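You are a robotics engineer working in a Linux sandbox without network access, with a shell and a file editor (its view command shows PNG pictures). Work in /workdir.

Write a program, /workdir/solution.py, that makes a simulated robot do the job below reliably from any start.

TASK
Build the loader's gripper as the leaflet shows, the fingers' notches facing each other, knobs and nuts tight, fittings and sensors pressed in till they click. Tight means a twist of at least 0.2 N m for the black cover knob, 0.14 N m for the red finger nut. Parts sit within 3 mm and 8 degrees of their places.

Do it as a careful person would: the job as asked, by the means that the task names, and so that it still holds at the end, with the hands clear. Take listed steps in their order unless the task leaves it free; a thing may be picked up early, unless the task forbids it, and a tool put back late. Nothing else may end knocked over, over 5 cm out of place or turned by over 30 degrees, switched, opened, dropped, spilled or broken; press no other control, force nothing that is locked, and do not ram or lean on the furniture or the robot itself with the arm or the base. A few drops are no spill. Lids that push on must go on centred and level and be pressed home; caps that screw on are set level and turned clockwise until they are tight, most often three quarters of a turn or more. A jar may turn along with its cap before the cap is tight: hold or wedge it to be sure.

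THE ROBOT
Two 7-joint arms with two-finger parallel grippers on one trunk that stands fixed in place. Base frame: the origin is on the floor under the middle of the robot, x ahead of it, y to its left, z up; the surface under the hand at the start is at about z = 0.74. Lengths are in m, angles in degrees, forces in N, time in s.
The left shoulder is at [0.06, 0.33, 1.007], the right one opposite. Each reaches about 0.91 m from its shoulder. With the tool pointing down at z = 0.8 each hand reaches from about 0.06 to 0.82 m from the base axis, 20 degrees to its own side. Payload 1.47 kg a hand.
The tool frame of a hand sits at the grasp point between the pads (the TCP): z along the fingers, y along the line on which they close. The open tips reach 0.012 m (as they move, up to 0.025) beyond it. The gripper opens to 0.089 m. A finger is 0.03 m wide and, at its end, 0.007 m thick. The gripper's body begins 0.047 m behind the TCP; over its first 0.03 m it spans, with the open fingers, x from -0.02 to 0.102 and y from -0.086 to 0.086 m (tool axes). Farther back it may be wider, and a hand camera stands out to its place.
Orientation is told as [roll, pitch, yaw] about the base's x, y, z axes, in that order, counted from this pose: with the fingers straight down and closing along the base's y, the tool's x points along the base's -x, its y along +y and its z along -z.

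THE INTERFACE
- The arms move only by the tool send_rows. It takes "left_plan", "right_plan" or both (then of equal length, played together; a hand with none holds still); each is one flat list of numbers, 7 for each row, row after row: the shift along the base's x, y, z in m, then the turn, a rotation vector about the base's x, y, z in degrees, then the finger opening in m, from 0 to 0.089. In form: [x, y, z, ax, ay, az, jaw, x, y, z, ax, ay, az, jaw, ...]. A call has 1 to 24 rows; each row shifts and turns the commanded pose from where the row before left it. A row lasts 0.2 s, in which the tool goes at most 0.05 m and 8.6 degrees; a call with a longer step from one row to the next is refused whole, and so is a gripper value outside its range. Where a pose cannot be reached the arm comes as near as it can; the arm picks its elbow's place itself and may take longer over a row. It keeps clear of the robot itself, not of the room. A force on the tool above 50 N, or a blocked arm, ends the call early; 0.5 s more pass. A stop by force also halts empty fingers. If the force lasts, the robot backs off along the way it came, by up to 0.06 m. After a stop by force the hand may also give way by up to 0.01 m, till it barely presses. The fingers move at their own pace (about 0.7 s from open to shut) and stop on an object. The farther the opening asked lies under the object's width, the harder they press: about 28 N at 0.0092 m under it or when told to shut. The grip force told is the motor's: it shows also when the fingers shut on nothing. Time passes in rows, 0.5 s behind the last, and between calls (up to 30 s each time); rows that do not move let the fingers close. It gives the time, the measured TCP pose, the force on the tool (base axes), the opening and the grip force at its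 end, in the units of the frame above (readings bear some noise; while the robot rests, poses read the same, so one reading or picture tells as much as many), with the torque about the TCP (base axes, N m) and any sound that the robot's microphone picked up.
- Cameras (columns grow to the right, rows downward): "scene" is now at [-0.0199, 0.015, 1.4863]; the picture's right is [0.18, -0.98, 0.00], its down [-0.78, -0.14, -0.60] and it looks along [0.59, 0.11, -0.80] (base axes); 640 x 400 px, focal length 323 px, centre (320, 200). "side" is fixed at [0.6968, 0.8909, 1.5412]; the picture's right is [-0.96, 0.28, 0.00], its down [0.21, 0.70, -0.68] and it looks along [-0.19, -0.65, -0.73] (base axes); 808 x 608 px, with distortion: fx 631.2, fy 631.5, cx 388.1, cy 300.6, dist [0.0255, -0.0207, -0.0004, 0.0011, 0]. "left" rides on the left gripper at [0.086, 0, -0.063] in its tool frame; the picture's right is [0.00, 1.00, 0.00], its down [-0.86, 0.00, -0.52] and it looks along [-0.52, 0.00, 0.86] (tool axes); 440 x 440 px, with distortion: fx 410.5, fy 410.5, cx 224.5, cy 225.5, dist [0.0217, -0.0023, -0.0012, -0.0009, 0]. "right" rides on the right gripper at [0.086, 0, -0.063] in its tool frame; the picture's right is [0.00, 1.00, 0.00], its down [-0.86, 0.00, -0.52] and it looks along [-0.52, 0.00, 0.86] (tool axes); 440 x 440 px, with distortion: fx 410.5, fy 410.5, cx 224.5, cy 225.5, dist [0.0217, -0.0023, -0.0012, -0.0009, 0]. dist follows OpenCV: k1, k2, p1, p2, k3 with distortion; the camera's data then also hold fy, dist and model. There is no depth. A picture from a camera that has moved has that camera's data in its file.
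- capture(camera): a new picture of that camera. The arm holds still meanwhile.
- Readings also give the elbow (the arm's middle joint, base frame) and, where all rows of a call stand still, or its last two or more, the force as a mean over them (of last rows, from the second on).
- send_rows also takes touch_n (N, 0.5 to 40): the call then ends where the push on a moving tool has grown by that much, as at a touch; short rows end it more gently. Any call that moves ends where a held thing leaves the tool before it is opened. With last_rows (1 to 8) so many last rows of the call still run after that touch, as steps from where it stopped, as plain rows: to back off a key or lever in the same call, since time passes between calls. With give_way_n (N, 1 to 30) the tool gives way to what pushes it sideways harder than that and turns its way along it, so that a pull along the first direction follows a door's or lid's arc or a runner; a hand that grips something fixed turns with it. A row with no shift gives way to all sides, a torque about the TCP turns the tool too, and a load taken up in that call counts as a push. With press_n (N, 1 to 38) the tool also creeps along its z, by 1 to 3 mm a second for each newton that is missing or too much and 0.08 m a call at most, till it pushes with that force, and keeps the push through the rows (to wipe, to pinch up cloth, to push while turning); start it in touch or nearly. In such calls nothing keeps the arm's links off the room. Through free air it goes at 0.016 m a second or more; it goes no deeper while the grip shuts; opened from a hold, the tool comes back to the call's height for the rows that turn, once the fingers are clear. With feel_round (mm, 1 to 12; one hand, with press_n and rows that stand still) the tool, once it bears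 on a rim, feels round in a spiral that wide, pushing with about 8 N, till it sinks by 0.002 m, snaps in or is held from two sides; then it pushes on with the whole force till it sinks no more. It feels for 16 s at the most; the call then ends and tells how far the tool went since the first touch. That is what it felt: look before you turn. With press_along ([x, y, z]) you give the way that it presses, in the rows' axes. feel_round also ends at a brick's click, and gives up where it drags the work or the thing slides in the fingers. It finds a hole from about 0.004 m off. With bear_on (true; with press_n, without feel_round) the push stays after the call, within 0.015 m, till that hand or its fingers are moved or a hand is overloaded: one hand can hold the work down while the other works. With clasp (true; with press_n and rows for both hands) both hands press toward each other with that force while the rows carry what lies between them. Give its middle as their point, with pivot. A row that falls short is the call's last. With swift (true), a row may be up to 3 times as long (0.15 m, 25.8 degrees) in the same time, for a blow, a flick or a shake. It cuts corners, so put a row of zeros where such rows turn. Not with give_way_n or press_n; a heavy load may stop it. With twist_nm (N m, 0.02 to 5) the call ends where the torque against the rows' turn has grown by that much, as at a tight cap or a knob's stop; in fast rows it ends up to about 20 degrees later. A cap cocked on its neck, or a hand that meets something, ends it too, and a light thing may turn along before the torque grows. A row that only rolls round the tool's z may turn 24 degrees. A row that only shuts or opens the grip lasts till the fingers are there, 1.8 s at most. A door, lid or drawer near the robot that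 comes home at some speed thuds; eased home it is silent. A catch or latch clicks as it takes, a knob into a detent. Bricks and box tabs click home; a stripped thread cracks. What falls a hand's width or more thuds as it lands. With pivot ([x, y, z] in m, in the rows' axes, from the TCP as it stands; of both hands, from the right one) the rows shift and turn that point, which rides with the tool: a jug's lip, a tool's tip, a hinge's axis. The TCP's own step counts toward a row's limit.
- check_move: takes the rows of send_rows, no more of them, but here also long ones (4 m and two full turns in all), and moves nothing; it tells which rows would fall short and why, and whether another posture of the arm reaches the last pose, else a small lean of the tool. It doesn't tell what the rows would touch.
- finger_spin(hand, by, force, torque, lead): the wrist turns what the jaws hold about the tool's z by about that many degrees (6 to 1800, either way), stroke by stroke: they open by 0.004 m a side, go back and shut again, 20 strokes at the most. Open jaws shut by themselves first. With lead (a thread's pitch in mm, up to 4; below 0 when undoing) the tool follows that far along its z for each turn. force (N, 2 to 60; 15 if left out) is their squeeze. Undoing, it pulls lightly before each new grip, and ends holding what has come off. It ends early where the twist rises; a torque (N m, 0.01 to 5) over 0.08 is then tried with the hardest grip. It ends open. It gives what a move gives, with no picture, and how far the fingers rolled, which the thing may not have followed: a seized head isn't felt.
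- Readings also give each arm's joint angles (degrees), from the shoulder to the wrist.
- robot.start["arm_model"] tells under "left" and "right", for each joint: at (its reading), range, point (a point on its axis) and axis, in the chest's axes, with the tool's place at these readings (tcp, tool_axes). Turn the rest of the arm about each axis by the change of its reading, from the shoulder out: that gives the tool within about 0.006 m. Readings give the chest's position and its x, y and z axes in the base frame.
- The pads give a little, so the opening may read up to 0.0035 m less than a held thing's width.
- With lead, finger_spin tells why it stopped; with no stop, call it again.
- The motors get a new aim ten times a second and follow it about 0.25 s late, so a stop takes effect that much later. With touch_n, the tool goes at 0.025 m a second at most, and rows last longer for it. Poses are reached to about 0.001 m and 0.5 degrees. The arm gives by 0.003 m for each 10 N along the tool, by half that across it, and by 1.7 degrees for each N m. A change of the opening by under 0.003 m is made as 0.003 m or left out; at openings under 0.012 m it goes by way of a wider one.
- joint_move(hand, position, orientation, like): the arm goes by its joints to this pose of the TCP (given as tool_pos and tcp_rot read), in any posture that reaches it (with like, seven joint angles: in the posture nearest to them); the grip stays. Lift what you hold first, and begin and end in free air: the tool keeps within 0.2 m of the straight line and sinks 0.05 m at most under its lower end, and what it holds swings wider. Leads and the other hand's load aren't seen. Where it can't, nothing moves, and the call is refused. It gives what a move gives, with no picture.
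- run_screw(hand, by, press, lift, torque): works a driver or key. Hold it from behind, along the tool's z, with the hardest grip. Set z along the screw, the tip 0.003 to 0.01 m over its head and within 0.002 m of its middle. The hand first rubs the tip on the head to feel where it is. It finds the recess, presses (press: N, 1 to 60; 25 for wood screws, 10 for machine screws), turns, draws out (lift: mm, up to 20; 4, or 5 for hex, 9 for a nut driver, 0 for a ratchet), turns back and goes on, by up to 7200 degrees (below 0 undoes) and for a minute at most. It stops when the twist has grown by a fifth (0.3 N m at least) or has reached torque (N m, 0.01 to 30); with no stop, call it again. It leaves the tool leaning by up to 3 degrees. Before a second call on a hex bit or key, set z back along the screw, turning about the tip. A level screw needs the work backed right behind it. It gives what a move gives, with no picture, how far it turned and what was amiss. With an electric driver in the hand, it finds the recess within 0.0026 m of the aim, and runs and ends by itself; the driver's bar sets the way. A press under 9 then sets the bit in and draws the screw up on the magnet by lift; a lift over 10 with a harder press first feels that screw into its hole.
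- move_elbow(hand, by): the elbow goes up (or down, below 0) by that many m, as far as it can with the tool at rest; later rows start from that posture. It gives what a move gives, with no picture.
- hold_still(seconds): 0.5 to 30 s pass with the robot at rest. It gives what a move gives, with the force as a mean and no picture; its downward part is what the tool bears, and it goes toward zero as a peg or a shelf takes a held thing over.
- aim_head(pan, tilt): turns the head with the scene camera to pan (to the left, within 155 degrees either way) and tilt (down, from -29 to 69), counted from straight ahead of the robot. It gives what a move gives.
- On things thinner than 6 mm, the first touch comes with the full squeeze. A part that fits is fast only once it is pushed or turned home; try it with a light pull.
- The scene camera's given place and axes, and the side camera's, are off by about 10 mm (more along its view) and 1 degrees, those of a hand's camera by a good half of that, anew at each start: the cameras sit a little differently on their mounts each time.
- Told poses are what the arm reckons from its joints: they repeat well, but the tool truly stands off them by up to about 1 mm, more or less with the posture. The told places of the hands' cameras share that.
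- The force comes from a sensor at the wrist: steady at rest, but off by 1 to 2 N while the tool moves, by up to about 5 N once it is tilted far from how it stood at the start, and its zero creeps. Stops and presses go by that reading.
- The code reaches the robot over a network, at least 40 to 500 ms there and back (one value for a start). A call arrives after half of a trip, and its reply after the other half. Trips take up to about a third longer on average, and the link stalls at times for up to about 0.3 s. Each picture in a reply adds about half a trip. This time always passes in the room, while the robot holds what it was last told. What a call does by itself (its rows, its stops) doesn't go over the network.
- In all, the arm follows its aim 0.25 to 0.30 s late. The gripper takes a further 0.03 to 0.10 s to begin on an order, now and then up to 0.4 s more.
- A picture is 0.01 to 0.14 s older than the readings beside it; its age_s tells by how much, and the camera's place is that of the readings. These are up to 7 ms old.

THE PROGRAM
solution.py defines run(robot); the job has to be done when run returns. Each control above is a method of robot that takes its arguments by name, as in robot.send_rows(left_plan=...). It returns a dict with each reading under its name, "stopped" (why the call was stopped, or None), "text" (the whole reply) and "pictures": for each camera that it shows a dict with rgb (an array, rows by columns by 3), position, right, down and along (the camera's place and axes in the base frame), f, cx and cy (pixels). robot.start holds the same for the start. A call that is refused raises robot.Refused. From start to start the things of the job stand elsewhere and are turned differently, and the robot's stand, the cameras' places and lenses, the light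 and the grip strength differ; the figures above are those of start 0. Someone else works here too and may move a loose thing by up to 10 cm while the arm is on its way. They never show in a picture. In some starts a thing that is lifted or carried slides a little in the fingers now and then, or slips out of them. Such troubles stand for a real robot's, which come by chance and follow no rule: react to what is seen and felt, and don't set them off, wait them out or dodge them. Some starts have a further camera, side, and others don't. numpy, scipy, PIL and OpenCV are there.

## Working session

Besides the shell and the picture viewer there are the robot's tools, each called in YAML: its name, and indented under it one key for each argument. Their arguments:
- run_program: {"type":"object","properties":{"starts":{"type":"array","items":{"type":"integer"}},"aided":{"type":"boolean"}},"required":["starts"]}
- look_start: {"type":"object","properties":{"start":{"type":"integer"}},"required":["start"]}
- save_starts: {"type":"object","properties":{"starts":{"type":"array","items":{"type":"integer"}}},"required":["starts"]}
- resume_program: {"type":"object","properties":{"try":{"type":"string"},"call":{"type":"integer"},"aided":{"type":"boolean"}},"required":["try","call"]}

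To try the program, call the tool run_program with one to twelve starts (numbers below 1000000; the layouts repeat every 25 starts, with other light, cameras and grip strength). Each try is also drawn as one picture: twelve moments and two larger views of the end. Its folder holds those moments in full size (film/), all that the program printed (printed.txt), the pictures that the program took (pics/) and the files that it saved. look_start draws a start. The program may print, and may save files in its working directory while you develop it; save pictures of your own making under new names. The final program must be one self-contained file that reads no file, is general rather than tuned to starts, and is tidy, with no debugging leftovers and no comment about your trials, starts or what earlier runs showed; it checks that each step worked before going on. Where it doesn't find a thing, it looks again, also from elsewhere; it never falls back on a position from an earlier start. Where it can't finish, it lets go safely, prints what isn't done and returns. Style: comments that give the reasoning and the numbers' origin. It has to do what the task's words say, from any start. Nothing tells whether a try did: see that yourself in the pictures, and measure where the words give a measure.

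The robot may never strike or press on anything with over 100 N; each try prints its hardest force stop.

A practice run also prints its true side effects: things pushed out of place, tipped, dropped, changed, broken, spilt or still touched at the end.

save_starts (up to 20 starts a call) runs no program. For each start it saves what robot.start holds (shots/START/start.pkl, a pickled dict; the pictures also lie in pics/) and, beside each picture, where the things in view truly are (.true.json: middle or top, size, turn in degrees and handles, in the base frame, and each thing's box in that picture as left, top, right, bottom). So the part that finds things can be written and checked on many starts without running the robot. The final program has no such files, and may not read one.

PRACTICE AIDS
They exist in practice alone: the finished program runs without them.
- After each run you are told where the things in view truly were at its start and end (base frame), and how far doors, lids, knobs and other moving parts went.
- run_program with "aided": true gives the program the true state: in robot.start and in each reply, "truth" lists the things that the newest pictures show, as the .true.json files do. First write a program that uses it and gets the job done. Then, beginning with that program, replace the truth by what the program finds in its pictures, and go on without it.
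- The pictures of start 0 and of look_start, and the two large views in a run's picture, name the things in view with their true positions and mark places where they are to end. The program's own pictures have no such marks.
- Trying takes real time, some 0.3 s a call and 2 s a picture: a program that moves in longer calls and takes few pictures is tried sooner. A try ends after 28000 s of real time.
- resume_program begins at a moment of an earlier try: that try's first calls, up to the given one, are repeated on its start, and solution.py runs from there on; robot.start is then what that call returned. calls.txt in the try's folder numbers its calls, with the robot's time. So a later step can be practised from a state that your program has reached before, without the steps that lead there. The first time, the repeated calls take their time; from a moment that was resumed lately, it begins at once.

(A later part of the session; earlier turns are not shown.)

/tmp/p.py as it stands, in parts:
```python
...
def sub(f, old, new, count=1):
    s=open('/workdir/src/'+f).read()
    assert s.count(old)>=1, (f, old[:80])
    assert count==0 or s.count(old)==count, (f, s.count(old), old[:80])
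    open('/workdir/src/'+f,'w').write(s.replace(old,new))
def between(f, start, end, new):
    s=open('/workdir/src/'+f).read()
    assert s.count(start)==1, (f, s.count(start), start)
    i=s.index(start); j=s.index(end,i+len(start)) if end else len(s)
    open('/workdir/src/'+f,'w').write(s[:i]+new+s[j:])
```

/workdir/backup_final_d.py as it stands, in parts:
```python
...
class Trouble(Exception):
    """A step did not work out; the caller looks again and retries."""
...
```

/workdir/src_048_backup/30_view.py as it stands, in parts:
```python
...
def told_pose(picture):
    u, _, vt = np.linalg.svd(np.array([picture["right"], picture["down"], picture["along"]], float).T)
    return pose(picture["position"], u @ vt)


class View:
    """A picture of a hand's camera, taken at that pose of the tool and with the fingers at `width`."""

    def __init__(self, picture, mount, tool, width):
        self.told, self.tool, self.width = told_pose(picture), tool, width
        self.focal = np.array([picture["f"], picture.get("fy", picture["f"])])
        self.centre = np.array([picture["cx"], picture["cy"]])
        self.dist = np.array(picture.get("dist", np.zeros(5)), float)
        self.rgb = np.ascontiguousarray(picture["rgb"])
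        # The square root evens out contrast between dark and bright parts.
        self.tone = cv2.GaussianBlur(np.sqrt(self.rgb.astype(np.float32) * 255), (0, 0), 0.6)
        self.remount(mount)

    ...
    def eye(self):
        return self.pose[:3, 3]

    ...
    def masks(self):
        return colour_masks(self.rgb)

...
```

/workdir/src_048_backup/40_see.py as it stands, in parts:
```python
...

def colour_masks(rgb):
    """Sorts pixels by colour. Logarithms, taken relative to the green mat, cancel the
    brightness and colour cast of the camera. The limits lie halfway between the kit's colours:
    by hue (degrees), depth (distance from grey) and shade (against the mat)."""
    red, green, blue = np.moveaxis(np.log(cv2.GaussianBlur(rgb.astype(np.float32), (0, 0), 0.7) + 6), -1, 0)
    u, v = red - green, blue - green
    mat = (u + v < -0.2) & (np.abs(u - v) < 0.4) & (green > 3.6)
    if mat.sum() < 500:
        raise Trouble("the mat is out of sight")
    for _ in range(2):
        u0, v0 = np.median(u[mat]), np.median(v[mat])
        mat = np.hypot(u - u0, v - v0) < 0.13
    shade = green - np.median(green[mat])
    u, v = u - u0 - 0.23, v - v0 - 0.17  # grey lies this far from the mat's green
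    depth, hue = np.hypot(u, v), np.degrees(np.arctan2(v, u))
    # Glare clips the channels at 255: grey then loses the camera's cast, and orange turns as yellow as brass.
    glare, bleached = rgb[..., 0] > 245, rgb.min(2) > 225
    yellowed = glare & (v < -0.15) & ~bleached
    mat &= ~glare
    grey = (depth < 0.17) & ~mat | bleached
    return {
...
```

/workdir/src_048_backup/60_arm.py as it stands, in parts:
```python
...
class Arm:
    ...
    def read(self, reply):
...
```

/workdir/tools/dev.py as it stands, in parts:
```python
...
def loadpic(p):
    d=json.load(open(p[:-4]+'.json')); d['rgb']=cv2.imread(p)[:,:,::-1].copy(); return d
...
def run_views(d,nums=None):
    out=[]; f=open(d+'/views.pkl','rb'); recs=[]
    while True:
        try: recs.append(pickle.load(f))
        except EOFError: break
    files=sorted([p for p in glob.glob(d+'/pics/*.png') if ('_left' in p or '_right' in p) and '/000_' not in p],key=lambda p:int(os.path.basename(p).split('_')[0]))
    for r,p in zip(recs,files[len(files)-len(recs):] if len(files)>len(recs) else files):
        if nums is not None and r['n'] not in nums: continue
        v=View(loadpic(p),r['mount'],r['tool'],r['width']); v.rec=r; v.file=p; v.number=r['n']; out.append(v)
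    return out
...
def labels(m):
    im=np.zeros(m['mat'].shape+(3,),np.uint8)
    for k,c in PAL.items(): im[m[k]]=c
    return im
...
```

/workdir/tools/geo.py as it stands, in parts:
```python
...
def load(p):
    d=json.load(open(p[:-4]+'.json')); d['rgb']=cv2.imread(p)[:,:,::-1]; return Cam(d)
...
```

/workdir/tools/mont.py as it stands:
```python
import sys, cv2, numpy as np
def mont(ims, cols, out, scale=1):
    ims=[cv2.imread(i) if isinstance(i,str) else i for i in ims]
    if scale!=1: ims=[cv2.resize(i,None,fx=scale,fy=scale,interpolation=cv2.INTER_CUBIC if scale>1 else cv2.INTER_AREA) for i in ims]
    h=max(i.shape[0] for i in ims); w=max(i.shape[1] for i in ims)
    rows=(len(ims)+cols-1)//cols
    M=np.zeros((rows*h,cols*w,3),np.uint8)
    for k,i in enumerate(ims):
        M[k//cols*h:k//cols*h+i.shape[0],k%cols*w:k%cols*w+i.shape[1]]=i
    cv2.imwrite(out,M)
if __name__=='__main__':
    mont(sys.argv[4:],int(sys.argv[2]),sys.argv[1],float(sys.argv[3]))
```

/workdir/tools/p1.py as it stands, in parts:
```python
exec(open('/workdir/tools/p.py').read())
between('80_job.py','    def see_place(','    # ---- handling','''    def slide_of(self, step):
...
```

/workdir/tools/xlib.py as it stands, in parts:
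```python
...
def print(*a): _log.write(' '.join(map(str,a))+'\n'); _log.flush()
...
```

```bash
cd /workdir && cat > /tmp/cast.py <<'E'
exec(open('/workdir/tools/dev.py').read())
def uv(rgb):
    red, green, blue = np.moveaxis(np.log(cv2.GaussianBlur(rgb.astype(np.float32), (0, 0), 0.7) + 6), -1, 0)
    return red-green, blue-green, green
def seed(rgb,lim):
    u,v,g=uv(rgb)
    mat=(u+v<-0.2)&(np.abs(u-v)<lim)&(g>3.6)
    n=mat.sum()
    if n<500: return (np.nan,np.nan,n,0,0)
    for _ in range(2):
        u0,v0=np.median(u[mat]),np.median(v[mat]); mat=np.hypot(u-u0,v-v0)<0.13
    return u0,v0,n,mat.sum(),np.median(g[mat])
rows=[]; seen=set()
for d in sorted(glob.glob('shots/*'))+sorted(glob.glob('runs/*')):
    s=int(d.split('/')[-1].split('start')[-1])
    if s in seen or not os.path.exists(d+'/pics/000_left.png'): continue
    seen.add(s)
    for h in ('left','right'):
        rgb=cv2.imread(f'{d}/pics/000_{h}.png')[::2,::2,::-1]
        rows.append((s,h=='right',*seed(rgb,0.4),*seed(rgb,0.8)))
R=np.array(rows,float); np.save('/tmp/cast.npy',R)
print(len(R))
u,v=R[:,7],R[:,8]
for name,x in (('u+v',u+v),('u-v',u-v),('g',R[:,11]),('share',R[:,10]/220/220)):
    print(name,np.nanpercentile(x,[0,1,5,25,50,75,95,99,100]),np.nanstd(x))
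o=np.argsort(-np.abs(u-v))[:12]; print(R[o])
o=np.argsort(-(u+v))[:12]; print(R[o])
print(R[np.isnan(u)])
E
timeout 500 python3 /tmp/cast.py
```

```text
640
u+v [-0.515 -0.494 -0.471 -0.445 -0.425 -0.406 -0.373 -0.356 -0.341] 0.029329202496758747
u-v [-0.506 -0.141 -0.104 -0.043 -0.004  0.04   0.091  0.137  0.23 ] 0.06299580465820923
g [4.303 4.494 4.571 4.678 4.746 4.811 4.914 5.016 5.265] 0.10644002015353374
share [0.555 0.58  0.635 0.689 0.735 0.785 0.843 0.875 0.892] 0.06520549315341614
[[  211.        1.       -0.041    -0.189  1317.     1013.        4.778    -0.5       0.006 39297.    36092.        4.77 ]
 [  140.        1.       -0.083    -0.313 36861.    36684.        4.784    -0.083    -0.313 37208.    36684.        4.784]
 [    0.        0.       -0.314    -0.094 34088.    33954.        4.776    -0.314    -0.094 34241.    33954.        4.776]
 [  151.        0.       -0.168    -0.344 38752.    36266.        5.072    -0.168    -0.344 38918.    36266.        5.072]
 [    5.        1.       -0.12     -0.284 37186.    36871.        4.714    -0.12     -0.284 37531.    36871.        4.714]
 [  201.        0.       -0.299    -0.137 37111.    36672.        4.712    -0.299    -0.137 37195.    36672.        4.712]
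 [ 1037.        1.       -0.325    -0.166 43196.    42642.        4.726    -0.325    -0.166 44187.    42642.        4.726]
 [ 1078.        1.       -0.144    -0.3   37241.    36793.        4.733    -0.144    -0.3   37877.    36793.        4.733]
 [ 1009.        0.       -0.161    -0.312 35840.    35008.        4.808    -0.161    -0.312 36033.    35008.        4.808]
 [  108.        0.       -0.251    -0.104 34783.    34961.        4.695    -0.251    -0.104 34829.    34961.        4.695]
 [  215.        1.       -0.126    -0.269 37704.    37427.        4.579    -0.126    -0.269 38012.    37427.        4.579]
 [   95.        1.       -0.284    -0.141 40818.    40361.        4.592    -0.284    -0.141 41160.    40361.        4.592]]
[[  190.        0.       -0.2      -0.141 31843.    32422.        4.704    -0.2      -0.141 31923.    32422.        4.704]
 [ 1124.        1.       -0.141    -0.206 37470.    37406.        4.701    -0.141    -0.206 37748.    37406.        4.701]
 [   18.        0.       -0.217    -0.133 27827.    27965.        4.606    -0.217    -0.133 27877.    27965.        4.606]
 [    6.        0.       -0.2      -0.154 32407.    32546.        4.773    -0.2      -0.154 32467.    32546.        4.773]
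 [  162.        0.       -0.175    -0.179 33226.    33766.        4.695    -0.175    -0.179 33273.    33766.        4.695]
 [   70.        0.       -0.211    -0.144 30920.    30935.        4.55     -0.211    -0.144 31097.    30935.        4.55 ]
 [  108.        0.       -0.251    -0.104 34783.    34961.        4.695    -0.251    -0.104 34829.    34961.        4.695]
 [   48.        0.       -0.149    -0.208 28600.    28873.        4.752    -0.149    -0.208 28655.    28873.        4.752]
 [ 1113.        0.       -0.209    -0.153 32653.    32822.        4.652    -0.209    -0.153 32680.    32822.        4.652]
 [  211.        0.       -0.203    -0.16  32499.    32542.        4.664    -0.203    -0.16  32562.    32542.        4.664]
 [   95.        0.       -0.201    -0.162 31750.    31723.        4.501    -0.201    -0.162 31913.    31723.        4.501]
 [ 1051.        0.       -0.151    -0.213 34231.    34366.        4.734    -0.151    -0.213 34282.    34366.        4.734]]
[]
```

```bash
cd /workdir && grep -n "View(\|\.masks" src/*.py && sed -n 1,200p src/80_job.py
```

```text
src/30_view.py:48:        twin, mat = copy.copy(self), self.masks["mat"]
src/30_view.py:49:        twin.masks = {name: mat if name == "mat" else ~mat for name in self.masks}
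src/40_see.py:139:        masks = view.masks
src/50_scene.py:163:        clear = view.masks["mat"].copy()
src/50_scene.py:177:        core = cv2.distanceTransform((~(view.masks["mat"] | known)).astype(np.uint8), cv2.DIST_L2, 5) > radius
src/50_scene.py:225:            taken = np.any([view.masks["mat"]] + [mask for other, mask in outlines if not thing.same_as(other)], 0)
src/50_scene.py:257:        stray = view.masks[kind.main_colour] & ~view.blocked
src/55_hunt.py:53:        self.view, self.kind, masks = view, kind, view.masks
src/60_arm.py:241:        view = View(picture, self.mount, self.tool, self.width)  #DEV
src/60_arm.py:244:        return View(picture, self.mount, self.tool, self.width)  #FINAL


# --------------------------------------------------------------------------
# The job
# --------------------------------------------------------------------------

LOOKING_DOWN = 31  # the pitch at which a hand's camera looks straight down
THREAD_LEAD = {KNOB: 1.25 * MM, NUT: 1.0 * MM}  # M8 and M6
# Openings relative to a part's width: a grip of about 12 N, the full 28 N, and room to turn round it.
LIGHT, FIRM, CLEAR = 4 * MM, 12 * MM, 9 * MM


def eye_pose(target, distance, yaw, pitch=LOOKING_DOWN):
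    """The tool pose whose camera looks at the target from that distance."""
    axes = tool_axes(yaw, pitch)
    return pose(np.array(target) - axes @ apply(CAMERA, (0, 0, distance)), axes)


class Load:
    """A part in the hand: its pose in the tool frame, the opening that holds it, and where it can be put back."""

    def __init__(self, kind, local, width, refuge):
        self.kind, self.local, self.width, self.refuge = kind, local, width, refuge
        self.lean = None  # of the hand at the first look


class Job:
    def __init__(self, robot):
        self.robot = robot
        self.arms = [Arm(robot, hand) for hand in HANDS]
        self.scene = None
        self.steps = leaflet_steps()
        self.surveys = 0

    @property
    def clicked(self):
        """Whether a click was heard since the last part was fetched."""
        return any(arm.clicked for arm in self.arms)

    # ---- getting about

    def travel(self, arm, target, jaw=None):
        """Goes to the target; where no direct way is clear, by way of a plain posture in front of the shoulder."""
        if self.go_direct(arm, target, jaw):
            return
        plain = pose((0.45, 0.2 * arm.side, TABLE + 0.2), tool_axes(180))
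        log("  VIA")  #DEV
        if not self.go_direct(arm, plain, None):
            plain = raised(plain, 0.06)  # a free move by the joints may sink by 0.05 m
            arm.rise(max(0.0, plain[2, 3] - arm.aim[2, 3]))
            arm.follow([pose(plain[:3, 3], arm.aim[:3, :3])])
            self.unfold(arm, plain)
        if not self.go_direct(arm, target, jaw):
            raise Trouble("there is no clear way")

    @staticmethod
    def unfold(arm, target):
        """High over the mat, goes from an odd posture, like that of the start, to the one with the elbow up.

        Where the robot refuses that move, rows cover the shift first, and then the turn too.
        """
        joints = arm.kinematics.solve([target])[0][0]
        for stop in (pose(target[:3, 3], arm.aim[:3, :3]), target):
            if arm.move_by_joints(target, joints):
                return
            arm.follow([stop])
        arm.move_by_joints(target, joints)

    def go_direct(self, arm, target, jaw):
        """Goes by way of the postures between, as high as the map asks for; False if there is no such way."""
        joints, short = arm.kinematics.solve([target], spare=3)
        if short[0] > MM:
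            raise Trouble("a pose is out of reach")
        distance, _ = apart(arm.aim, target)
        count = int(max(2, distance / 0.012, np.abs(joints[0] - arm.joints).max() / 4)) + 1
        postures = np.linspace(arm.joints, joints[0], count)
        path, shares = arm.kinematics.forward(np.radians(postures))[0], np.linspace(0, 1, count)
        for end, wanted, weights in ((0, arm.aim, 1 - shares), (-1, target, shares)):  # the model is a little off
            shift, twist = wanted[:3, 3] - path[end, :3, 3], turn_vector(wanted[:3, :3] @ path[end, :3, :3].T)
            path[:, :3, 3] += np.outer(weights, shift)
            path[:, :3, :3] = turn(np.outer(weights, twist)) @ path[:, :3, :3]
        if self.scene:
            path, postures = self.clear_path(arm, path, postures, jaw)
        if path is None:
            return False
        if path[0, 2, 3] > arm.aim[2, 3] + 2 * MM:
            arm.move(path[0], 0.02)
        if jaw is not None and abs(jaw - arm.jaw) > 0.1 * MM:
            arm.set_jaw(jaw)
        arm.follow_postures(path, postures)
        if path[-1, 2, 3] > target[2, 3] + 0.1 * MM:
            arm.follow([target], shift=0.015)
        return True

    def clear_path(self, arm, path, postures, jaw):
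        """Lifts a path over what is in its way. Tall things stand at the back, where the arm
        cannot reach over them, so there the path draws back toward the robot instead."""
        heights = self.scene.heights()
        widths = sorted(round(w, 3) for w in (arm.jaw, arm.jaw if jaw is None else jaw))
        points = np.concatenate(hand_points(*([round(arm.width, 3)] * 2 if arm.load else widths)))[::2]
        if arm.load:
            points = np.r_[points, apply(arm.load.local, arm.load.kind.skin[::11])]
        best = (np.inf, None, None)
        for back, aside in [(0, 0), *itertools.product((0.05, 0.11, 0.2), (0, 0.5, -0.5))]:
            detour = path.copy()
            detour[:, :2, 3] += np.outer(np.clip(path[:, 0, 3] - 0.5, 0, back), (-1, aside))
            out, home = arm.line(path[0], detour[0], 0.012), arm.line(detour[-1], path[-1], 0.012)
            detour = np.array([path[0], *out, *detour[1:], *home])
            detour[:, 2, 3] = heights.safe_levels(detour, points)
            near = np.pad(postures, ((len(out), len(home)), (0, 0)), "edge")
            joints, short = arm.kinematics.solve(detour, 0, near)
            # The model is good to 6 mm, so a path that falls short by that much is a last choice.
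            cost = detour[:, 2, 3].max() - path[[0, -1], 2, 3].max() + back + 40 * short.max()
            if cost < best[0] and short.max() < 8 * MM and arm.kinematics.bulge(joints) < 6 * MM:
                best = (cost, detour, joints)
            if best[0] < 0.07:
                break
        return best[1:]

    @staticmethod
    def parking(arm):
        return eye_pose((0.42, 0.5 * arm.side, TABLE), 0.42, 180)

    def park(self, arm):
        if apart(arm.aim, self.parking(arm))[0] > 0.02:
            self.travel(arm, self.parking(arm), WIDE_OPEN)

    def make_way(self, arm):
        for other in self.arms:
            if other is not arm:
                self.park(other)

    # ---- looking

    def sweep(self, arm, shift=(0, 0), yaw=180):
        """Six views of this arm's half of the mat; from 0.42 m up each covers 0.45 m square."""
        self.make_way(arm)
        views = []
        for x, y in ((0.42, 0.5), (0.75, 0.5), (0.75, 0.28), (0.75, 0.06), (0.42, 0.06), (0.42, 0.28)):
            target = eye_pose((x + shift[0], (y + shift[1]) * arm.side, TABLE), 0.42, yaw)
            if apart(arm.aim, target)[0] > 0.01:
                self.travel(arm, target, WIDE_OPEN)
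            views.append(arm.look())
        return views

    def sight_body(self, arm, body):
        """Views of the body from several sides, which also calibrate this hand's camera."""
        self.make_way(arm)
        middle = apply(body, BODY.middle)
        sightings = []
        for distance, way in ((0.34, 0), (0.25, 1), (0.25, -1)):
            ways = np.array(list(itertools.product((65, 45, 25), (5, 15, 25, 35, 45))))
            options = [eye_pose(middle, distance, 180 + way * turned, pitch) for turned, pitch in ways]
            costs = arm.kinematics.strain(options) + (ways @ (-1, 1) / 25 if way else np.abs(ways[:, 1] - 30) / 10)
            if not np.isfinite(costs.min()):
                continue
            self.travel(arm, options[costs.argmin()])
            view = arm.look()
            support, T = body_sighting(view, body)
            if support > 0.55:
                T = fit(view, BODY.shape, T, pose(middle), (10, 10, 10, 3, 3, 3), 2 * MM)
                sightings.append((arm.hand, view.told, inverse(view.pose) @ T))
            log("sighting", arm.hand, support)  #DEV
        if len(sightings) < 2:
            raise Trouble(f"the {arm.hand} camera does not make out the body")
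        return sightings

    def survey(self):
        for arm in self.arms:
            self.unfold(arm, self.parking(arm))
        for shift in ((0, 0), (-0.06, -0.08)):
            views = {arm: self.sweep(arm, shift) for arm in self.arms}
            support, seen = max((find_body(view) for own in views.values() for view in own), key=lambda entry: entry[0])
            if support > 0.35:
                break
        else:
            raise Trouble("the gripper's body was not found")
        body = flat_pose(*seen[:2, 3], TABLE, yaw_of(seen))
        sightings = [entry for arm in self.arms[::-1] for entry in self.sight_body(arm, body)]
        body, mounts = calibrate(sightings, body)
        self.scene = Scene(body)
        for arm in self.arms:
            arm.mount = mounts[arm.hand]
            for view in views[arm]:
                view.remount(arm.mount)
        self.take_stock([view for own in views.values() for view in own])

    def take_stock(self, views):
        self.scene.things = [thing for thing in self.scene.things if thing.fixed]
        for view in views:
            self.scene.notice(view, LOOSE_KINDS + WOODEN_KINDS, newer=False)
        for view in views:
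            self.scene.carve(view)
        log("stock", *[f"\n  {t.kind.name} {t.merit:.2f} {(t.middle * 1000).round()} {yaw_of(t.pose):.0f}" for t in sorted(self.scene.things, key=lambda t: t.kind.name)])  #DEV

    def view_of(self, arms, target, least, pitches, near=None, unlike=()):
        """Looks at a target from at least that far, at the first pitch that suits, in a pose
        like `near` and from another side than the views `unlike`. Gives the arm and the view."""
        heights = self.scene.heights()
        options, costs = [], []
```

```bash
cd /workdir && cat > /tmp/cast2.py <<'E'
exec(open('/tmp/cast.py').read().split('rows=[]')[0])
for d in ('runs/051_start211','runs/051_start215','runs/032_start140'):
  for h in ('left','right'):
    out=[]
    for p in sorted(glob.glob(f'{d}/pics/*_{h}.png'),key=lambda p:int(os.path.basename(p).split('_')[0])):
        out.append(seed(cv2.imread(p)[::2,::2,::-1],0.8))
    R=np.array(out)
    print(d,h,len(R)); 
    for name,x in (('u',R[:,0]),('v',R[:,1]),('share',R[:,3]/220/220),('g',R[:,4])): print('  ',name,np.nanpercentile(x,[0,5,25,50,75,95,100]))
ims=[cv2.imread(f'runs/051_start211/pics/{n}.png') for n in ('000_left','000_right','019_right','029_right')]
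cv2.imwrite('v/a.png',np.hstack(ims))
E
timeout 500 python3 /tmp/cast2.py; cat runs/051_start211/pics/000_right.json
```

```text
runs/051_start211 left 49
   u [-0.203 -0.201 -0.199 -0.196 -0.195 -0.189 -0.188]
   v [-0.16  -0.158 -0.156 -0.155 -0.154 -0.152 -0.151]
   share [0.441 0.442 0.62  0.679 0.788 0.917 0.917]
   g [4.574 4.62  4.69  4.728 4.776 4.824 4.859]
runs/051_start211 right 49
   u [-0.5   -0.491 -0.489 -0.485 -0.483 -0.477 -0.475]
   v [0.006 0.01  0.01  0.015 0.016 0.021 0.021]
   share [0.347 0.35  0.639 0.777 0.864 0.914 0.917]
   g [4.587 4.608 4.701 4.732 4.766 4.828 4.866]
runs/051_start215 left 78
   u [-0.16  -0.155 -0.148 -0.14  -0.133 -0.123 -0.12 ]
   v [-0.264 -0.262 -0.254 -0.25  -0.247 -0.24  -0.238]
   share [0.097 0.232 0.423 0.628 0.801 0.921 0.965]
   g [4.073 4.22  4.306 4.395 4.454 4.548 4.654]
runs/051_start215 right 74
   u [-0.14  -0.134 -0.125 -0.113 -0.105 -0.093 -0.084]
   v [-0.284 -0.279 -0.271 -0.261 -0.256 -0.247 -0.242]
   share [0.263 0.338 0.431 0.664 0.821 0.908 0.936]
   g [4.042 4.214 4.47  4.565 4.632 4.686 4.74 ]
runs/032_start140 left 70
   u [-0.212 -0.208 -0.2   -0.194 -0.19  -0.185 -0.179]
   v [-0.226 -0.222 -0.217 -0.214 -0.212 -0.21  -0.208]
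   share [0.194 0.357 0.474 0.572 0.773 0.898 0.919]
   g [4.474 4.512 4.621 4.661 4.728 4.813 4.866]
runs/032_start140 right 63
   u [-0.094 -0.089 -0.083 -0.073 -0.064 -0.058 -0.051]
   v [-0.327 -0.322 -0.316 -0.306 -0.302 -0.297 -0.295]
   share [0.308 0.353 0.455 0.59  0.785 0.869 0.908]
   g [4.261 4.346 4.599 4.684 4.786 4.871 4.944]
{"position": [0.2972, -0.2587, 1.1504], "right": [-0.0, 1.0, 0.0002], "down": [0.8559, -0.0001, 0.5171], "along": [0.5171, 0.0001, -0.8559], "f": 410.5, "cx": 224.5, "cy": 225.5, "fy": 410.5, "dist": [0.0217, -0.0023, -0.0012, -0.0009, 0], "model": "radial", "age_s": 0.044}
```

View /workdir/v/a.png

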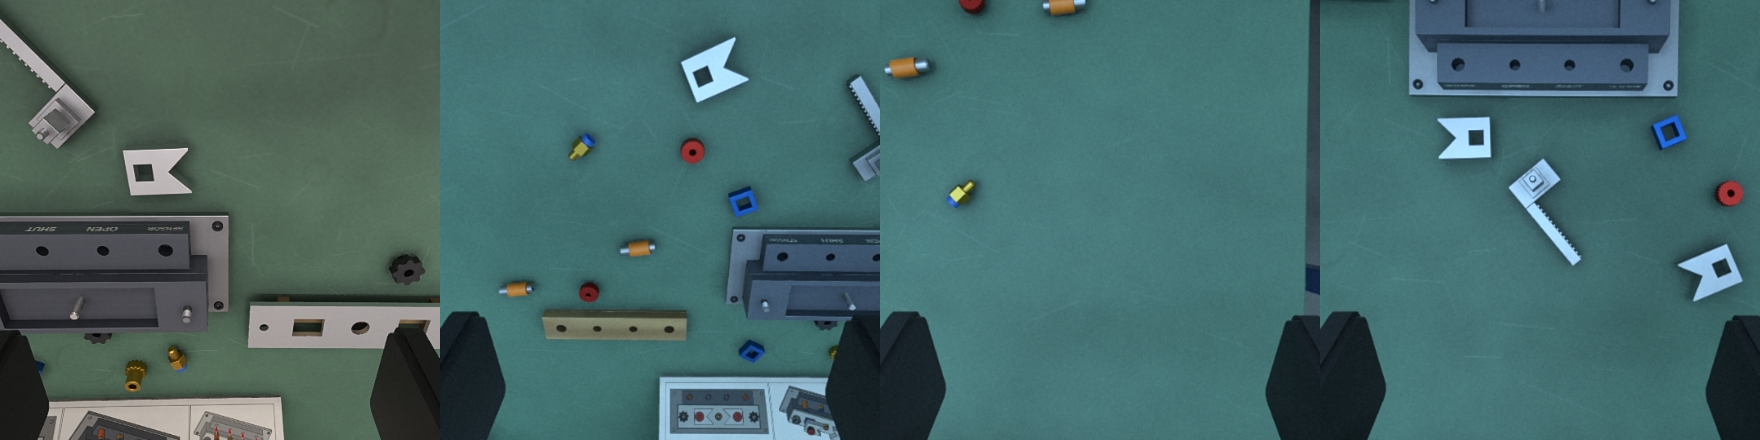

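```bash
cd /workdir && sed -n 95,135p src/60_arm.py && sed -n 228,250p src/60_arm.py && cat src/05_dev.py && cat tools/build.py && sed -n 45,70p src/55_hunt.py
```

```text
ROW_SHIFT, ROW_TURN, CALL_ROWS = 0.048, 8.4, 24  # just under the limits of send_rows
WIDE_OPEN = 0.089


class Arm:
    def __init__(self, robot, hand):
        self.robot, self.hand = robot, hand
        self.side = 1 if hand == "left" else -1
        self.kinematics = Kinematics(robot.start, hand)
        self.mount = np.eye(4)
        self.offset = np.zeros(3)  # of the tool's readings against the camera's told places, about 0.5 mm
        self.pairs = []  # for each picture, the tool's pose as read and the camera's as told
        self.clicked = False
        self.read(robot.start)
        self.aim = self.tool  # the commanded pose, from which the next row counts
        self.jaw = min(self.width, WIDE_OPEN)
        self.load = None  # the Load that the hand holds

    def read(self, reply):
        roll, pitch, yaw = reply[f"{self.hand}_tcp_rot"]
        self.tool = pose(reply[f"{self.hand}_tool_pos"] + self.offset, tool_axes(yaw, pitch, roll))
        self.joints = np.array(reply[f"{self.hand}_joint angles"])
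        self.force = np.array(reply[f"{self.hand}_contact_force"])
        self.moment = np.array(reply[f"{self.hand}_moment"])
        self.width = reply[f"{self.hand}_gripper_width"]
        self.reply = reply
        self.clicked |= any(line.startswith("heard") and ("snap" in line or "click" in line)
                            for line in reply["text"].splitlines())

    @property
    def gripping(self):
        """Whether something keeps the fingers wider than they are told."""
        return self.width > self.jaw + 2.5 * MM

    def arrive(self, reply, aim):
        """Takes in the reply to a move toward `aim`; True if a stop ended it early."""
        self.read(reply)
        self.aim = aim  #DEV
        log_reply(self, *self.note)  #DEV
        self.aim = self.tool if reply["stopped"] else aim
        self.pairs.append((shifted(self.tool, -self.offset), told))
        tools, cameras = np.transpose(self.pairs, (1, 0, 2, 3))
        # A last row asks for no offset, which decides the matter while the hand has hardly turned.
        rows = [np.c_[axes, np.eye(3)] for axes in [*tools[:, :3, :3], np.zeros((3, 3))]]
        gaps = np.r_[(cameras - tools)[:, :3, 3].ravel(), 0, 0, 0]
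        place, self.offset = np.split(np.linalg.lstsq(np.concatenate(rows), gaps, rcond=None)[0], 2)
        axes = Rotation.from_matrix(tools[:, :3, :3].transpose(0, 2, 1) @ cameras[:, :3, :3]).mean().as_matrix()
        self.tool = told @ inverse(pose(place, axes))
        if len(self.pairs) % 20 == 9: log("    camera", self.hand, (place - CAMERA[:3, 3]) * 1000, turn_vector(axes @ CAMERA[:3, :3].T), self.offset * 1000)  #DEV

    def look(self):
        picture = self.robot.capture(camera=self.hand)["pictures"][self.hand]
        self.steady(told_pose(picture))
        view = View(picture, self.mount, self.tool, self.width)  #DEV
        log_view(self, view)  #DEV
        return view  #DEV
        return View(picture, self.mount, self.tool, self.width)  #FINAL
import numpy as np, pickle, time, os  #DEV
_LOG = []  #DEV
def log(*a):  #DEV
    if not _LOG: _LOG.append(open('log.txt', 'a') if not os.path.exists('/workdir/src') or os.getcwd() != '/workdir' else __import__('sys').stdout)  #DEV
    with np.printoptions(precision=4, suppress=True, linewidth=250): _LOG[0].write(' '.join(f'{v:.4g}' if isinstance(v, float) else str(v) for v in a) + '\n'); _LOG[0].flush()  #DEV
def log_reply(arm, n, options):  #DEV
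    r = arm.reply; known = ('left_', 'right_', 'chest', 'head', 't:', 'left joints', 'right joints')  #DEV
    extra = [l[:110] for l in r['text'].split('\n') if not l.startswith(known)]  #DEV
    log(f"    #{getattr(arm.robot, '_n', 0)} t={r['t']} {arm.hand[0]} {n} {options if len(options) else ''}", (arm.tool[:3, 3] * 1000).round(1), r[arm.hand + '_tcp_rot'], 'e', ((arm.tool - arm.aim)[:3, 3] * 1000).round(1), 'F', arm.force, 'Mz', arm.moment[2], 'w', arm.width, arm.joints.round().astype(int), *extra)  #DEV
def log_view(arm, view):  #DEV
    view.number = getattr(arm.robot, '_n', 0); log(f"    #{view.number} pic {arm.hand}")  #DEV
    with open('views.pkl', 'ab') as f: pickle.dump(dict(n=view.number, hand=arm.hand, tool=arm.tool, width=arm.width, mount=arm.mount, told=view.told), f)  #DEV
def log_fit(view, kind, T):  #DEV
    with open('fits.pkl', 'ab') as f: pickle.dump((view.number, kind.name, T), f)  #DEV
def log_hunt(scene, views, lost, reach):  #DEV
    with open('hunts.pkl', 'ab') as f: pickle.dump(dict(kind=lost.kind.name, last=lost.pose, reach=reach, views=[(v.number, v.pose) for v in views], things=[(t.kind.name, t.pose, t.fixed) for t in scene.things]), f)  #DEV
DEV = dict(state=None, stop=None, skip=())  #DEV
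def dev_save(job, step):  #DEV
    call = DEV.get('offset', 0) + getattr(job.robot, '_n', 1) - 1; log(f"STEP {job.steps.index(step)} {step.name} at #{getattr(job.robot, '_n', 0)} call {call} real {time.time() - _T0:.0f}")  #DEV
    sc = job.scene; st = dict(call=call, arms=[dict(pairs=a.pairs, offset=a.offset, mount=a.mount, aim=a.aim, jaw=a.jaw, tool=a.tool, joints=a.joints, kin=vars(a.kinematics)) for a in job.arms], relief=np.round(sc.relief * 1000).astype(np.int16),  #DEV
        things=[(t.kind.name, t.pose, t.merit, t.fixed, [s.thing for s in job.steps].index(t) if t in [s.thing for s in job.steps] else -1) for t in sc.things])  #DEV
    open(f"state{job.steps.index(step)}.z", 'wb').write(__import__('zlib').compress(pickle.dumps(st)))  #DEV
    return DEV['stop'] == job.steps.index(step)  #DEV
def dev_restore(job):  #DEV
    if not DEV['state']: return False  #DEV
    st = pickle.loads(__import__('zlib').decompress(DEV['state'])); kinds = {k.name: k for k in globals().values() if isinstance(k, Kind)}  #DEV
    DEV['offset'] = st.get('call', 303)  #DEV
    for a, d in zip(job.arms, st['arms']): a.mount, a.aim, a.jaw = d['mount'], d['aim'], d['jaw']; vars(a.kinematics).update(d['kin']); a.offset = d.get('offset', a.offset); a.pairs = d.get('pairs', [])  #DEV
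    sc = job.scene = Scene(st['things'][0][1]); sc.relief = st['relief'] / 1000  #DEV
    for name, T, merit, fixed, i in st['things'][1:]:  #DEV
        t = Thing(kinds[name], T, merit); t.fixed = fixed; sc.things.append(t)  #DEV
        if i >= 0: job.steps[i].thing = t; job.steps[i].alike = inverse(job.steps[i].place(sc)) @ T if not job.steps[i].parent and t.kind is not RACK else np.eye(4)  #DEV
    return True  #DEV
_T0 = time.time()  #DEV
import glob,sys
# usage: build.py [--final] [--state file] [--stop n] [extra.py]
a=sys.argv[1:]; final='--final' in a
txt=''.join(open(f).read() for f in sorted(glob.glob('/workdir/src/*.py'))+[x for x in a if x.endswith('.py')])
if final: txt=''.join(l.replace('  #FINAL','') for l in txt.splitlines(True) if not l.rstrip().endswith('#DEV'))
else: txt=''.join(l for l in txt.splitlines(True) if not l.rstrip().endswith('#FINAL'))
if '--state' in a: txt+=f"DEV['state']={open(a[a.index('--state')+1],'rb').read()!r}\n"
if '--stop' in a: txt+=f"DEV['stop']={int(a[a.index('--stop')+1])}\n"
open('/workdir/solution.py','w').write(txt); compile(txt,'solution.py','exec'); print(len(txt.splitlines()),'lines')
        lower = lower[lower]
    return UPWARDS[lower]


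class Evidence:
    """What a view shows of a kind's colours and of edges, apart from the known things."""

    def __init__(self, scene, kind, view):
        self.view, self.kind, masks = view, kind, view.masks
        # Distance in whole mm, with the colour in its last digits, so that one minimum finds both.
        nearest = np.full(view.blocked.shape, 1e6, np.float32)
        known_edges = np.zeros(view.contrast.shape, bool)
        for thing in scene.things:
            points = apply(thing.pose, thing.kind.skin)
            pixels = np.round(view.project(points)).astype(int)
            shown = view.shows(pixels, 0)
            coded = np.round(np.linalg.norm(points - view.eye, axis=1) / MM) * 100 + thing.kind.colours
            np.minimum.at(nearest, tuple(pixels[shown].T[::-1]), coded[shown].astype(np.float32))
            if shown.any():
                _, _, pixels, normals = visible_edges(view, thing.shape, thing.pose, scene.solids([thing]))
                for side in (-1, 0, 1):
                    known_edges[((facing(normals) + side) % 8, *np.round(pixels).astype(int).T[::-1])] = True
        distance, known = np.divmod(cv2.erode(nearest, disc(2)).astype(int), 100)
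        self.depth = np.where(view.blocked | scene.backdrop(view, known > 0), 0, distance * MM)
        self.depth[[0, -1]] = self.depth[:, [0, -1]] = 0  # points outside the picture count as hidden
```

```bash
cd /workdir && cat > /tmp/e.py <<'E'
exec(open('/workdir/tools/p.py').read())
between('40_see.py','def colour_masks(rgb):','    shade = green - np.median', '''def log_colours(rgb):
    """Logarithms of red and of blue against green, and of green itself.
    A camera's brightness and colour cast only shift them."""
    red, green, blue = np.moveaxis(np.log(cv2.GaussianBlur(rgb.astype(np.float32), (0, 0), 0.7) + 6), -1, 0)
    return red - green, blue - green, green


def commonest_colour(rgb):
    u, v, green = log_colours(rgb)
    lit = green > np.median(green) - 0.7  # in what is much darker, grain drowns the hue
    counts, us, vs = np.histogram2d(u[lit], v[lit], 60, [(-1.5, 1.5)] * 2)
    i, j = np.unravel_index(ndimage.gaussian_filter(counts, 1).argmax(), counts.shape)
    return us[i:i + 2].mean(), vs[j:j + 2].mean()


def colour_masks(rgb, mat_colour):
    """Sorts pixels by colour, taken relative to the green mat. The limits lie halfway between
    the kit's colours: by hue (degrees), depth (distance from grey) and shade (against the mat)."""
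    u, v, green = log_colours(rgb)
    mat = np.hypot(u - mat_colour[0], v - mat_colour[1]) < 0.13
    if mat.sum() < 500:
        raise Trouble("the mat is out of sight")
    for _ in range(2):  # shadows and the angle of view tinge it a little
        u0, v0 = np.median(u[mat]), np.median(v[mat])
        mat = np.hypot(u - u0, v - v0) < 0.13
''')
sub('30_view.py','''    def __init__(self, picture, mount, tool, width):
        self.told, self.tool, self.width = told_pose(picture), tool, width
''','''    def __init__(self, picture, mat_colour, mount, tool, width):
        self.told, self.mat_colour, self.tool, self.width = told_pose(picture), mat_colour, tool, width
''')
sub('30_view.py','colour_masks(self.rgb)','colour_masks(self.rgb, self.mat_colour)')
sub('60_arm.py','View(picture, self.mount, self.tool, self.width)','View(picture, self.mat_colour, self.mount, self.tool, self.width)',2)
sub('60_arm.py','''        self.mount = np.eye(4)
''','''        self.mount = np.eye(4)
        # Each camera has a colour cast of its own. At the start it looks down at the mat, which fills most of it.
        self.mat_colour = commonest_colour(robot.start["pictures"][hand]["rgb"])
''')
E
python3 /tmp/e.py && python3 - <<'E'
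s=open('/workdir/tools/dev.py').read()
s=s.replace("v=View(loadpic(p),r['mount'],r['tool'],r['width'])","v=View(loadpic(p),commonest_colour(loadpic(d+'/pics/000_'+r['hand']+'.png')['rgb']),r['mount'],r['tool'],r['width'])")
open('/workdir/tools/dev.py','w').write(s)
import pickle
st=pickle.load(open('/workdir/shots/0/start.pkl','rb'))
print(st['pictures'].keys(), st['pictures']['left'].keys(), type(st['pictures']['left']['rgb']), st['pictures']['left']['rgb'].dtype)
E
cat > /tmp/cast3.py <<'E'
exec(open('/workdir/tools/dev.py').read())
old={}; exec(open('/workdir/backup_final_d.py').read(),old)
R=np.load('/tmp/cast.npy'); ref={(int(r[0]),int(r[1])):r[7:9] for r in R}
seen=set(); err=[]; second=[]
for d in sorted(glob.glob('shots/*'))+sorted(glob.glob('runs/*')):
    s=int(d.split('/')[-1].split('start')[-1])
    if s in seen or not os.path.exists(d+'/pics/000_left.png'): continue
    seen.add(s)
    for h in ('left','right'):
        rgb=cv2.imread(f'{d}/pics/000_{h}.png')[:,:,::-1]
        err.append(np.hypot(*(np.array(commonest_colour(rgb))-ref[s,h=='right'])))
print(len(err),np.percentile(err,[50,95,100]))
diff=[]
for d in sorted(glob.glob('runs/05[01]*'))+['runs/032_start140','runs/042_start151','runs/046_start183']:
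    if '211' in d: continue
    for h in ('left','right'):
        c=commonest_colour(cv2.imread(f'{d}/pics/000_{h}.png')[:,:,::-1])
        for p in sorted(glob.glob(f'{d}/pics/*_{h}.png'))[::2]:
            rgb=np.ascontiguousarray(cv2.imread(p)[:,:,::-1])
            a,b=colour_masks(rgb,c),old['colour_masks'](rgb)
            diff.append((max((a[k]!=b[k]).sum() for k in a),p))
diff.sort(reverse=True); print(len(diff),diff[:8],np.percentile([x for x,_ in diff],[50,90,99]))
E
timeout 550 python3 /tmp/cast3.py
```

```text
dict_keys(['scene', 'right', 'left', 'side']) dict_keys(['position', 'right', 'down', 'along', 'f', 'cx', 'cy', 'fy', 'dist', 'model', 'age_s', 'rgb']) <class 'numpy.ndarray'> uint8
640 [0.02  0.031 0.037]
1040 [(np.int64(195), 'runs/051_start213/pics/145_right.png'), (np.int64(155), 'runs/051_start214/pics/841_right.png'), (np.int64(119), 'runs/042_start151/pics/512_right.png'), (np.int64(117), 'runs/051_start219/pics/759_right.png'), (np.int64(97), 'runs/042_start151/pics/854_left.png'), (np.int64(58), 'runs/051_start214/pics/137_left.png'), (np.int64(57), 'runs/051_start219/pics/751_right.png'), (np.int64(57), 'runs/051_start215/pics/944_right.png')] [ 0.    5.   43.61]
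```

```bash
cd /workdir && cat > /tmp/l.py <<'E'
exec(open('/workdir/tools/dev.py').read())
d='runs/051_start211/pics/'
rows=[]
for h,ns in (('right',('000','021','026','029')),):
    c=commonest_colour(cv2.imread(f'{d}000_{h}.png')[:,:,::-1]); print(c)
    ims=[cv2.imread(f'{d}{n}_{h}.png') for n in ns]
    rows.append(np.hstack(ims)); rows.append(np.hstack([labels(colour_masks(np.ascontiguousarray(i[:,:,::-1]),c)) for i in ims]))
    print(ims[3][135,135,::-1], ims[0][60,280,::-1])
cv2.imwrite('v/a.png',np.vstack(rows))
E
python3 /tmp/l.py
```

```text
(np.float64(-0.475), np.float64(0.025000000000000022))
[177 224 255] [177 229 254]
```

View /workdir/v/a.png

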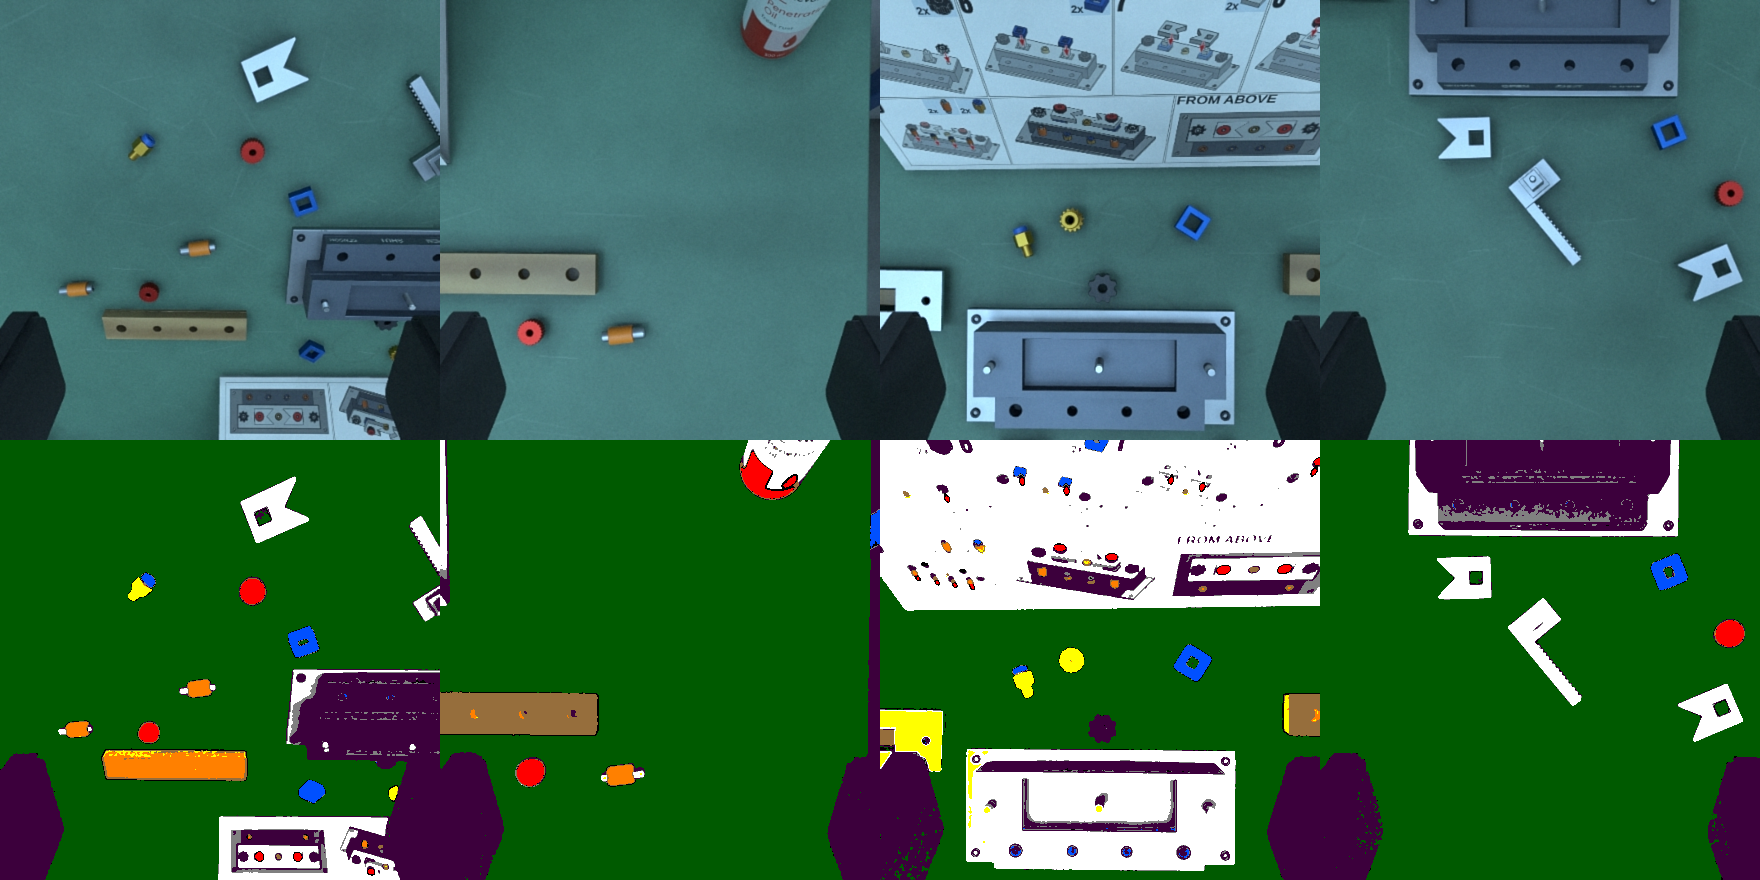

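```bash
cd /workdir && cat > /tmp/e.py <<'E'
exec(open('/workdir/tools/p.py').read())
between('40_see.py','    u, v = u - u0 - 0.23','    return {\n        "mat": mat', '''    cast = np.array([u0 + 0.23, 0, v0 + 0.17])  # grey lies this far from the mat's green
    u, v = u - cast[0], v - cast[2]
    # Glare clips the channels at 255, the strongest first: grey then takes on a false hue,
    # and orange turns as yellow as brass.
    glare, bleached = rgb[..., 0] > 245, (rgb > 225 * np.exp(cast - cast.max())).all(2)
    depth, hue = np.hypot(u, v) * ~bleached, np.degrees(np.arctan2(v, u))
    yellowed = glare & (v < -0.15) & ~bleached
    mat &= ~glare
    grey = (depth < 0.17) & ~mat
''')
E
python3 /tmp/e.py && sed -n 76,128p src/40_see.py && python3 /tmp/l.py && cat > /tmp/cast3.py <<'E'
exec(open('/workdir/tools/dev.py').read())
old={}; exec(open('/workdir/backup_final_d.py').read(),old)
diff=[]
for d in sorted(glob.glob('runs/05[01]*'))+['runs/032_start140','runs/042_start151','runs/046_start183','runs/042_start1037','runs/042_start1078','runs/042_start1027']:
    if '211' in d: continue
    for h in ('left','right'):
        c=commonest_colour(cv2.imread(f'{d}/pics/000_{h}.png')[:,:,::-1])
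        for p in sorted(glob.glob(f'{d}/pics/*_{h}.png'))[::2]:
            rgb=np.ascontiguousarray(cv2.imread(p)[:,:,::-1])
            a,b=colour_masks(rgb,c),old['colour_masks'](rgb)
            diff.append((int(sum((b[k]&~a[k]).sum() for k in ('brass','orange'))),int(sum((a[k]&~b[k]).sum() for k in ('light',))),p,c))
rows=[]
for key in (0,1):
    diff.sort(key=lambda e:-e[key]); print(len(diff),[e[:3] for e in diff[:8]],np.percentile([x[key] for x in diff],[50,90,99]))
pick=[];used=set()
diff.sort(key=lambda e:-e[0])
for e in diff:
    r=e[2].split('/')[1]
    if r not in used and len(pick)<5: used.add(r); pick.append(e)
ims=[np.ascontiguousarray(cv2.imread(e[2])) for e in pick]
cv2.imwrite('v/b.png',cv2.resize(np.vstack([np.hstack(ims),np.hstack([labels(old['colour_masks'](i[:,:,::-1].copy())) for i in ims]),np.hstack([labels(colour_masks(i[:,:,::-1].copy(),e[3])) for i,e in zip(ims,pick)])]),None,fx=.85,fy=.85,interpolation=cv2.INTER_AREA))
E
timeout 550 python3 /tmp/cast3.py
```

```text
# --------------------------------------------------------------------------
# Finding things by colour and outline
# --------------------------------------------------------------------------

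def log_colours(rgb):
    """Logarithms of red and of blue against green, and of green itself.
    A camera's brightness and colour cast only shift them."""
    red, green, blue = np.moveaxis(np.log(cv2.GaussianBlur(rgb.astype(np.float32), (0, 0), 0.7) + 6), -1, 0)
    return red - green, blue - green, green


def commonest_colour(rgb):
    u, v, green = log_colours(rgb)
    lit = green > np.median(green) - 0.7  # in what is much darker, grain drowns the hue
    counts, us, vs = np.histogram2d(u[lit], v[lit], 60, [(-1.5, 1.5)] * 2)
    i, j = np.unravel_index(ndimage.gaussian_filter(counts, 1).argmax(), counts.shape)
    return us[i:i + 2].mean(), vs[j:j + 2].mean()


def colour_masks(rgb, mat_colour):
    """Sorts pixels by colour, taken relative to the green mat. The limits lie halfway between
    the kit's colours: by hue (degrees), depth (distance from grey) and shade (against the mat)."""
    u, v, green = log_colours(rgb)
    mat = np.hypot(u - mat_colour[0], v - mat_colour[1]) < 0.13
    if mat.sum() < 500:
        raise Trouble("the mat is out of sight")
    for _ in range(2):  # shadows and the angle of view tinge it a little
        u0, v0 = np.median(u[mat]), np.median(v[mat])
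        mat = np.hypot(u - u0, v - v0) < 0.13
    shade = green - np.median(green[mat])
    cast = np.array([u0 + 0.23, 0, v0 + 0.17])  # grey lies this far from the mat's green
    u, v = u - cast[0], v - cast[2]
    # Glare clips the channels at 255, the strongest first: grey then takes on a false hue,
    # and orange turns as yellow as brass.
    glare, bleached = rgb[..., 0] > 245, (rgb > 225 * np.exp(cast - cast.max())).all(2)
    depth, hue = np.hypot(u, v) * ~bleached, np.degrees(np.arctan2(v, u))
    yellowed = glare & (v < -0.15) & ~bleached
    mat &= ~glare
    grey = (depth < 0.17) & ~mat
    return {
        "mat": mat,
        "grey": grey | (depth < 0.3) & (hue > 45) & ~mat,  # the body's slate is a little blue
        "light": grey & (shade > 0),
        "dark": grey & (shade < -0.1) | (shade < -1.1) & (depth < 0.35),
        "red": (depth > 0.35) & (hue > -28) & (hue < 20),
        "orange": (depth > 0.4) & (hue > -67) & (hue <= -28) | yellowed,
        "brass": ((depth > 0.35) | (depth > 0.12) & (shade > 0.3)) & (hue > -105) & (hue <= -67) | yellowed,
        "blue": (depth > 0.35) & (hue > 105),
        "wood": (depth > 0.17) & (depth < 0.7) & (hue > -85) & (hue < -30) | yellowed,
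    }


def disc(radius):
(np.float64(-0.475), np.float64(0.025000000000000022))
[177 224 255] [177 229 254]
1242 [(38, 7, 'runs/051_start215/pics/166_left.png'), (12, 1, 'runs/051_start219/pics/859_right.png'), (11, 0, 'runs/051_start210/pics/802_right.png'), (9, 4, 'runs/051_start212/pics/1007_left.png'), (9, 4, 'runs/051_start214/pics/841_right.png'), (9, 3, 'runs/042_start1037/pics/701_right.png'), (7, 0, 'runs/042_start1078/pics/871_left.png'), (5, 0, 'runs/051_start219/pics/852_right.png')] [0. 0. 4.]
1242 [(1, 29, 'runs/051_start218/pics/763_right.png'), (1, 11, 'runs/051_start220/pics/957_right.png'), (3, 8, 'runs/042_start1078/pics/825_right.png'), (38, 7, 'runs/051_start215/pics/166_left.png'), (9, 4, 'runs/051_start212/pics/1007_left.png'), (9, 4, 'runs/051_start214/pics/841_right.png'), (3, 4, 'runs/042_start151/pics/512_right.png'), (1, 4, 'runs/051_start209/pics/856_left.png')] [0. 0. 3.]
```

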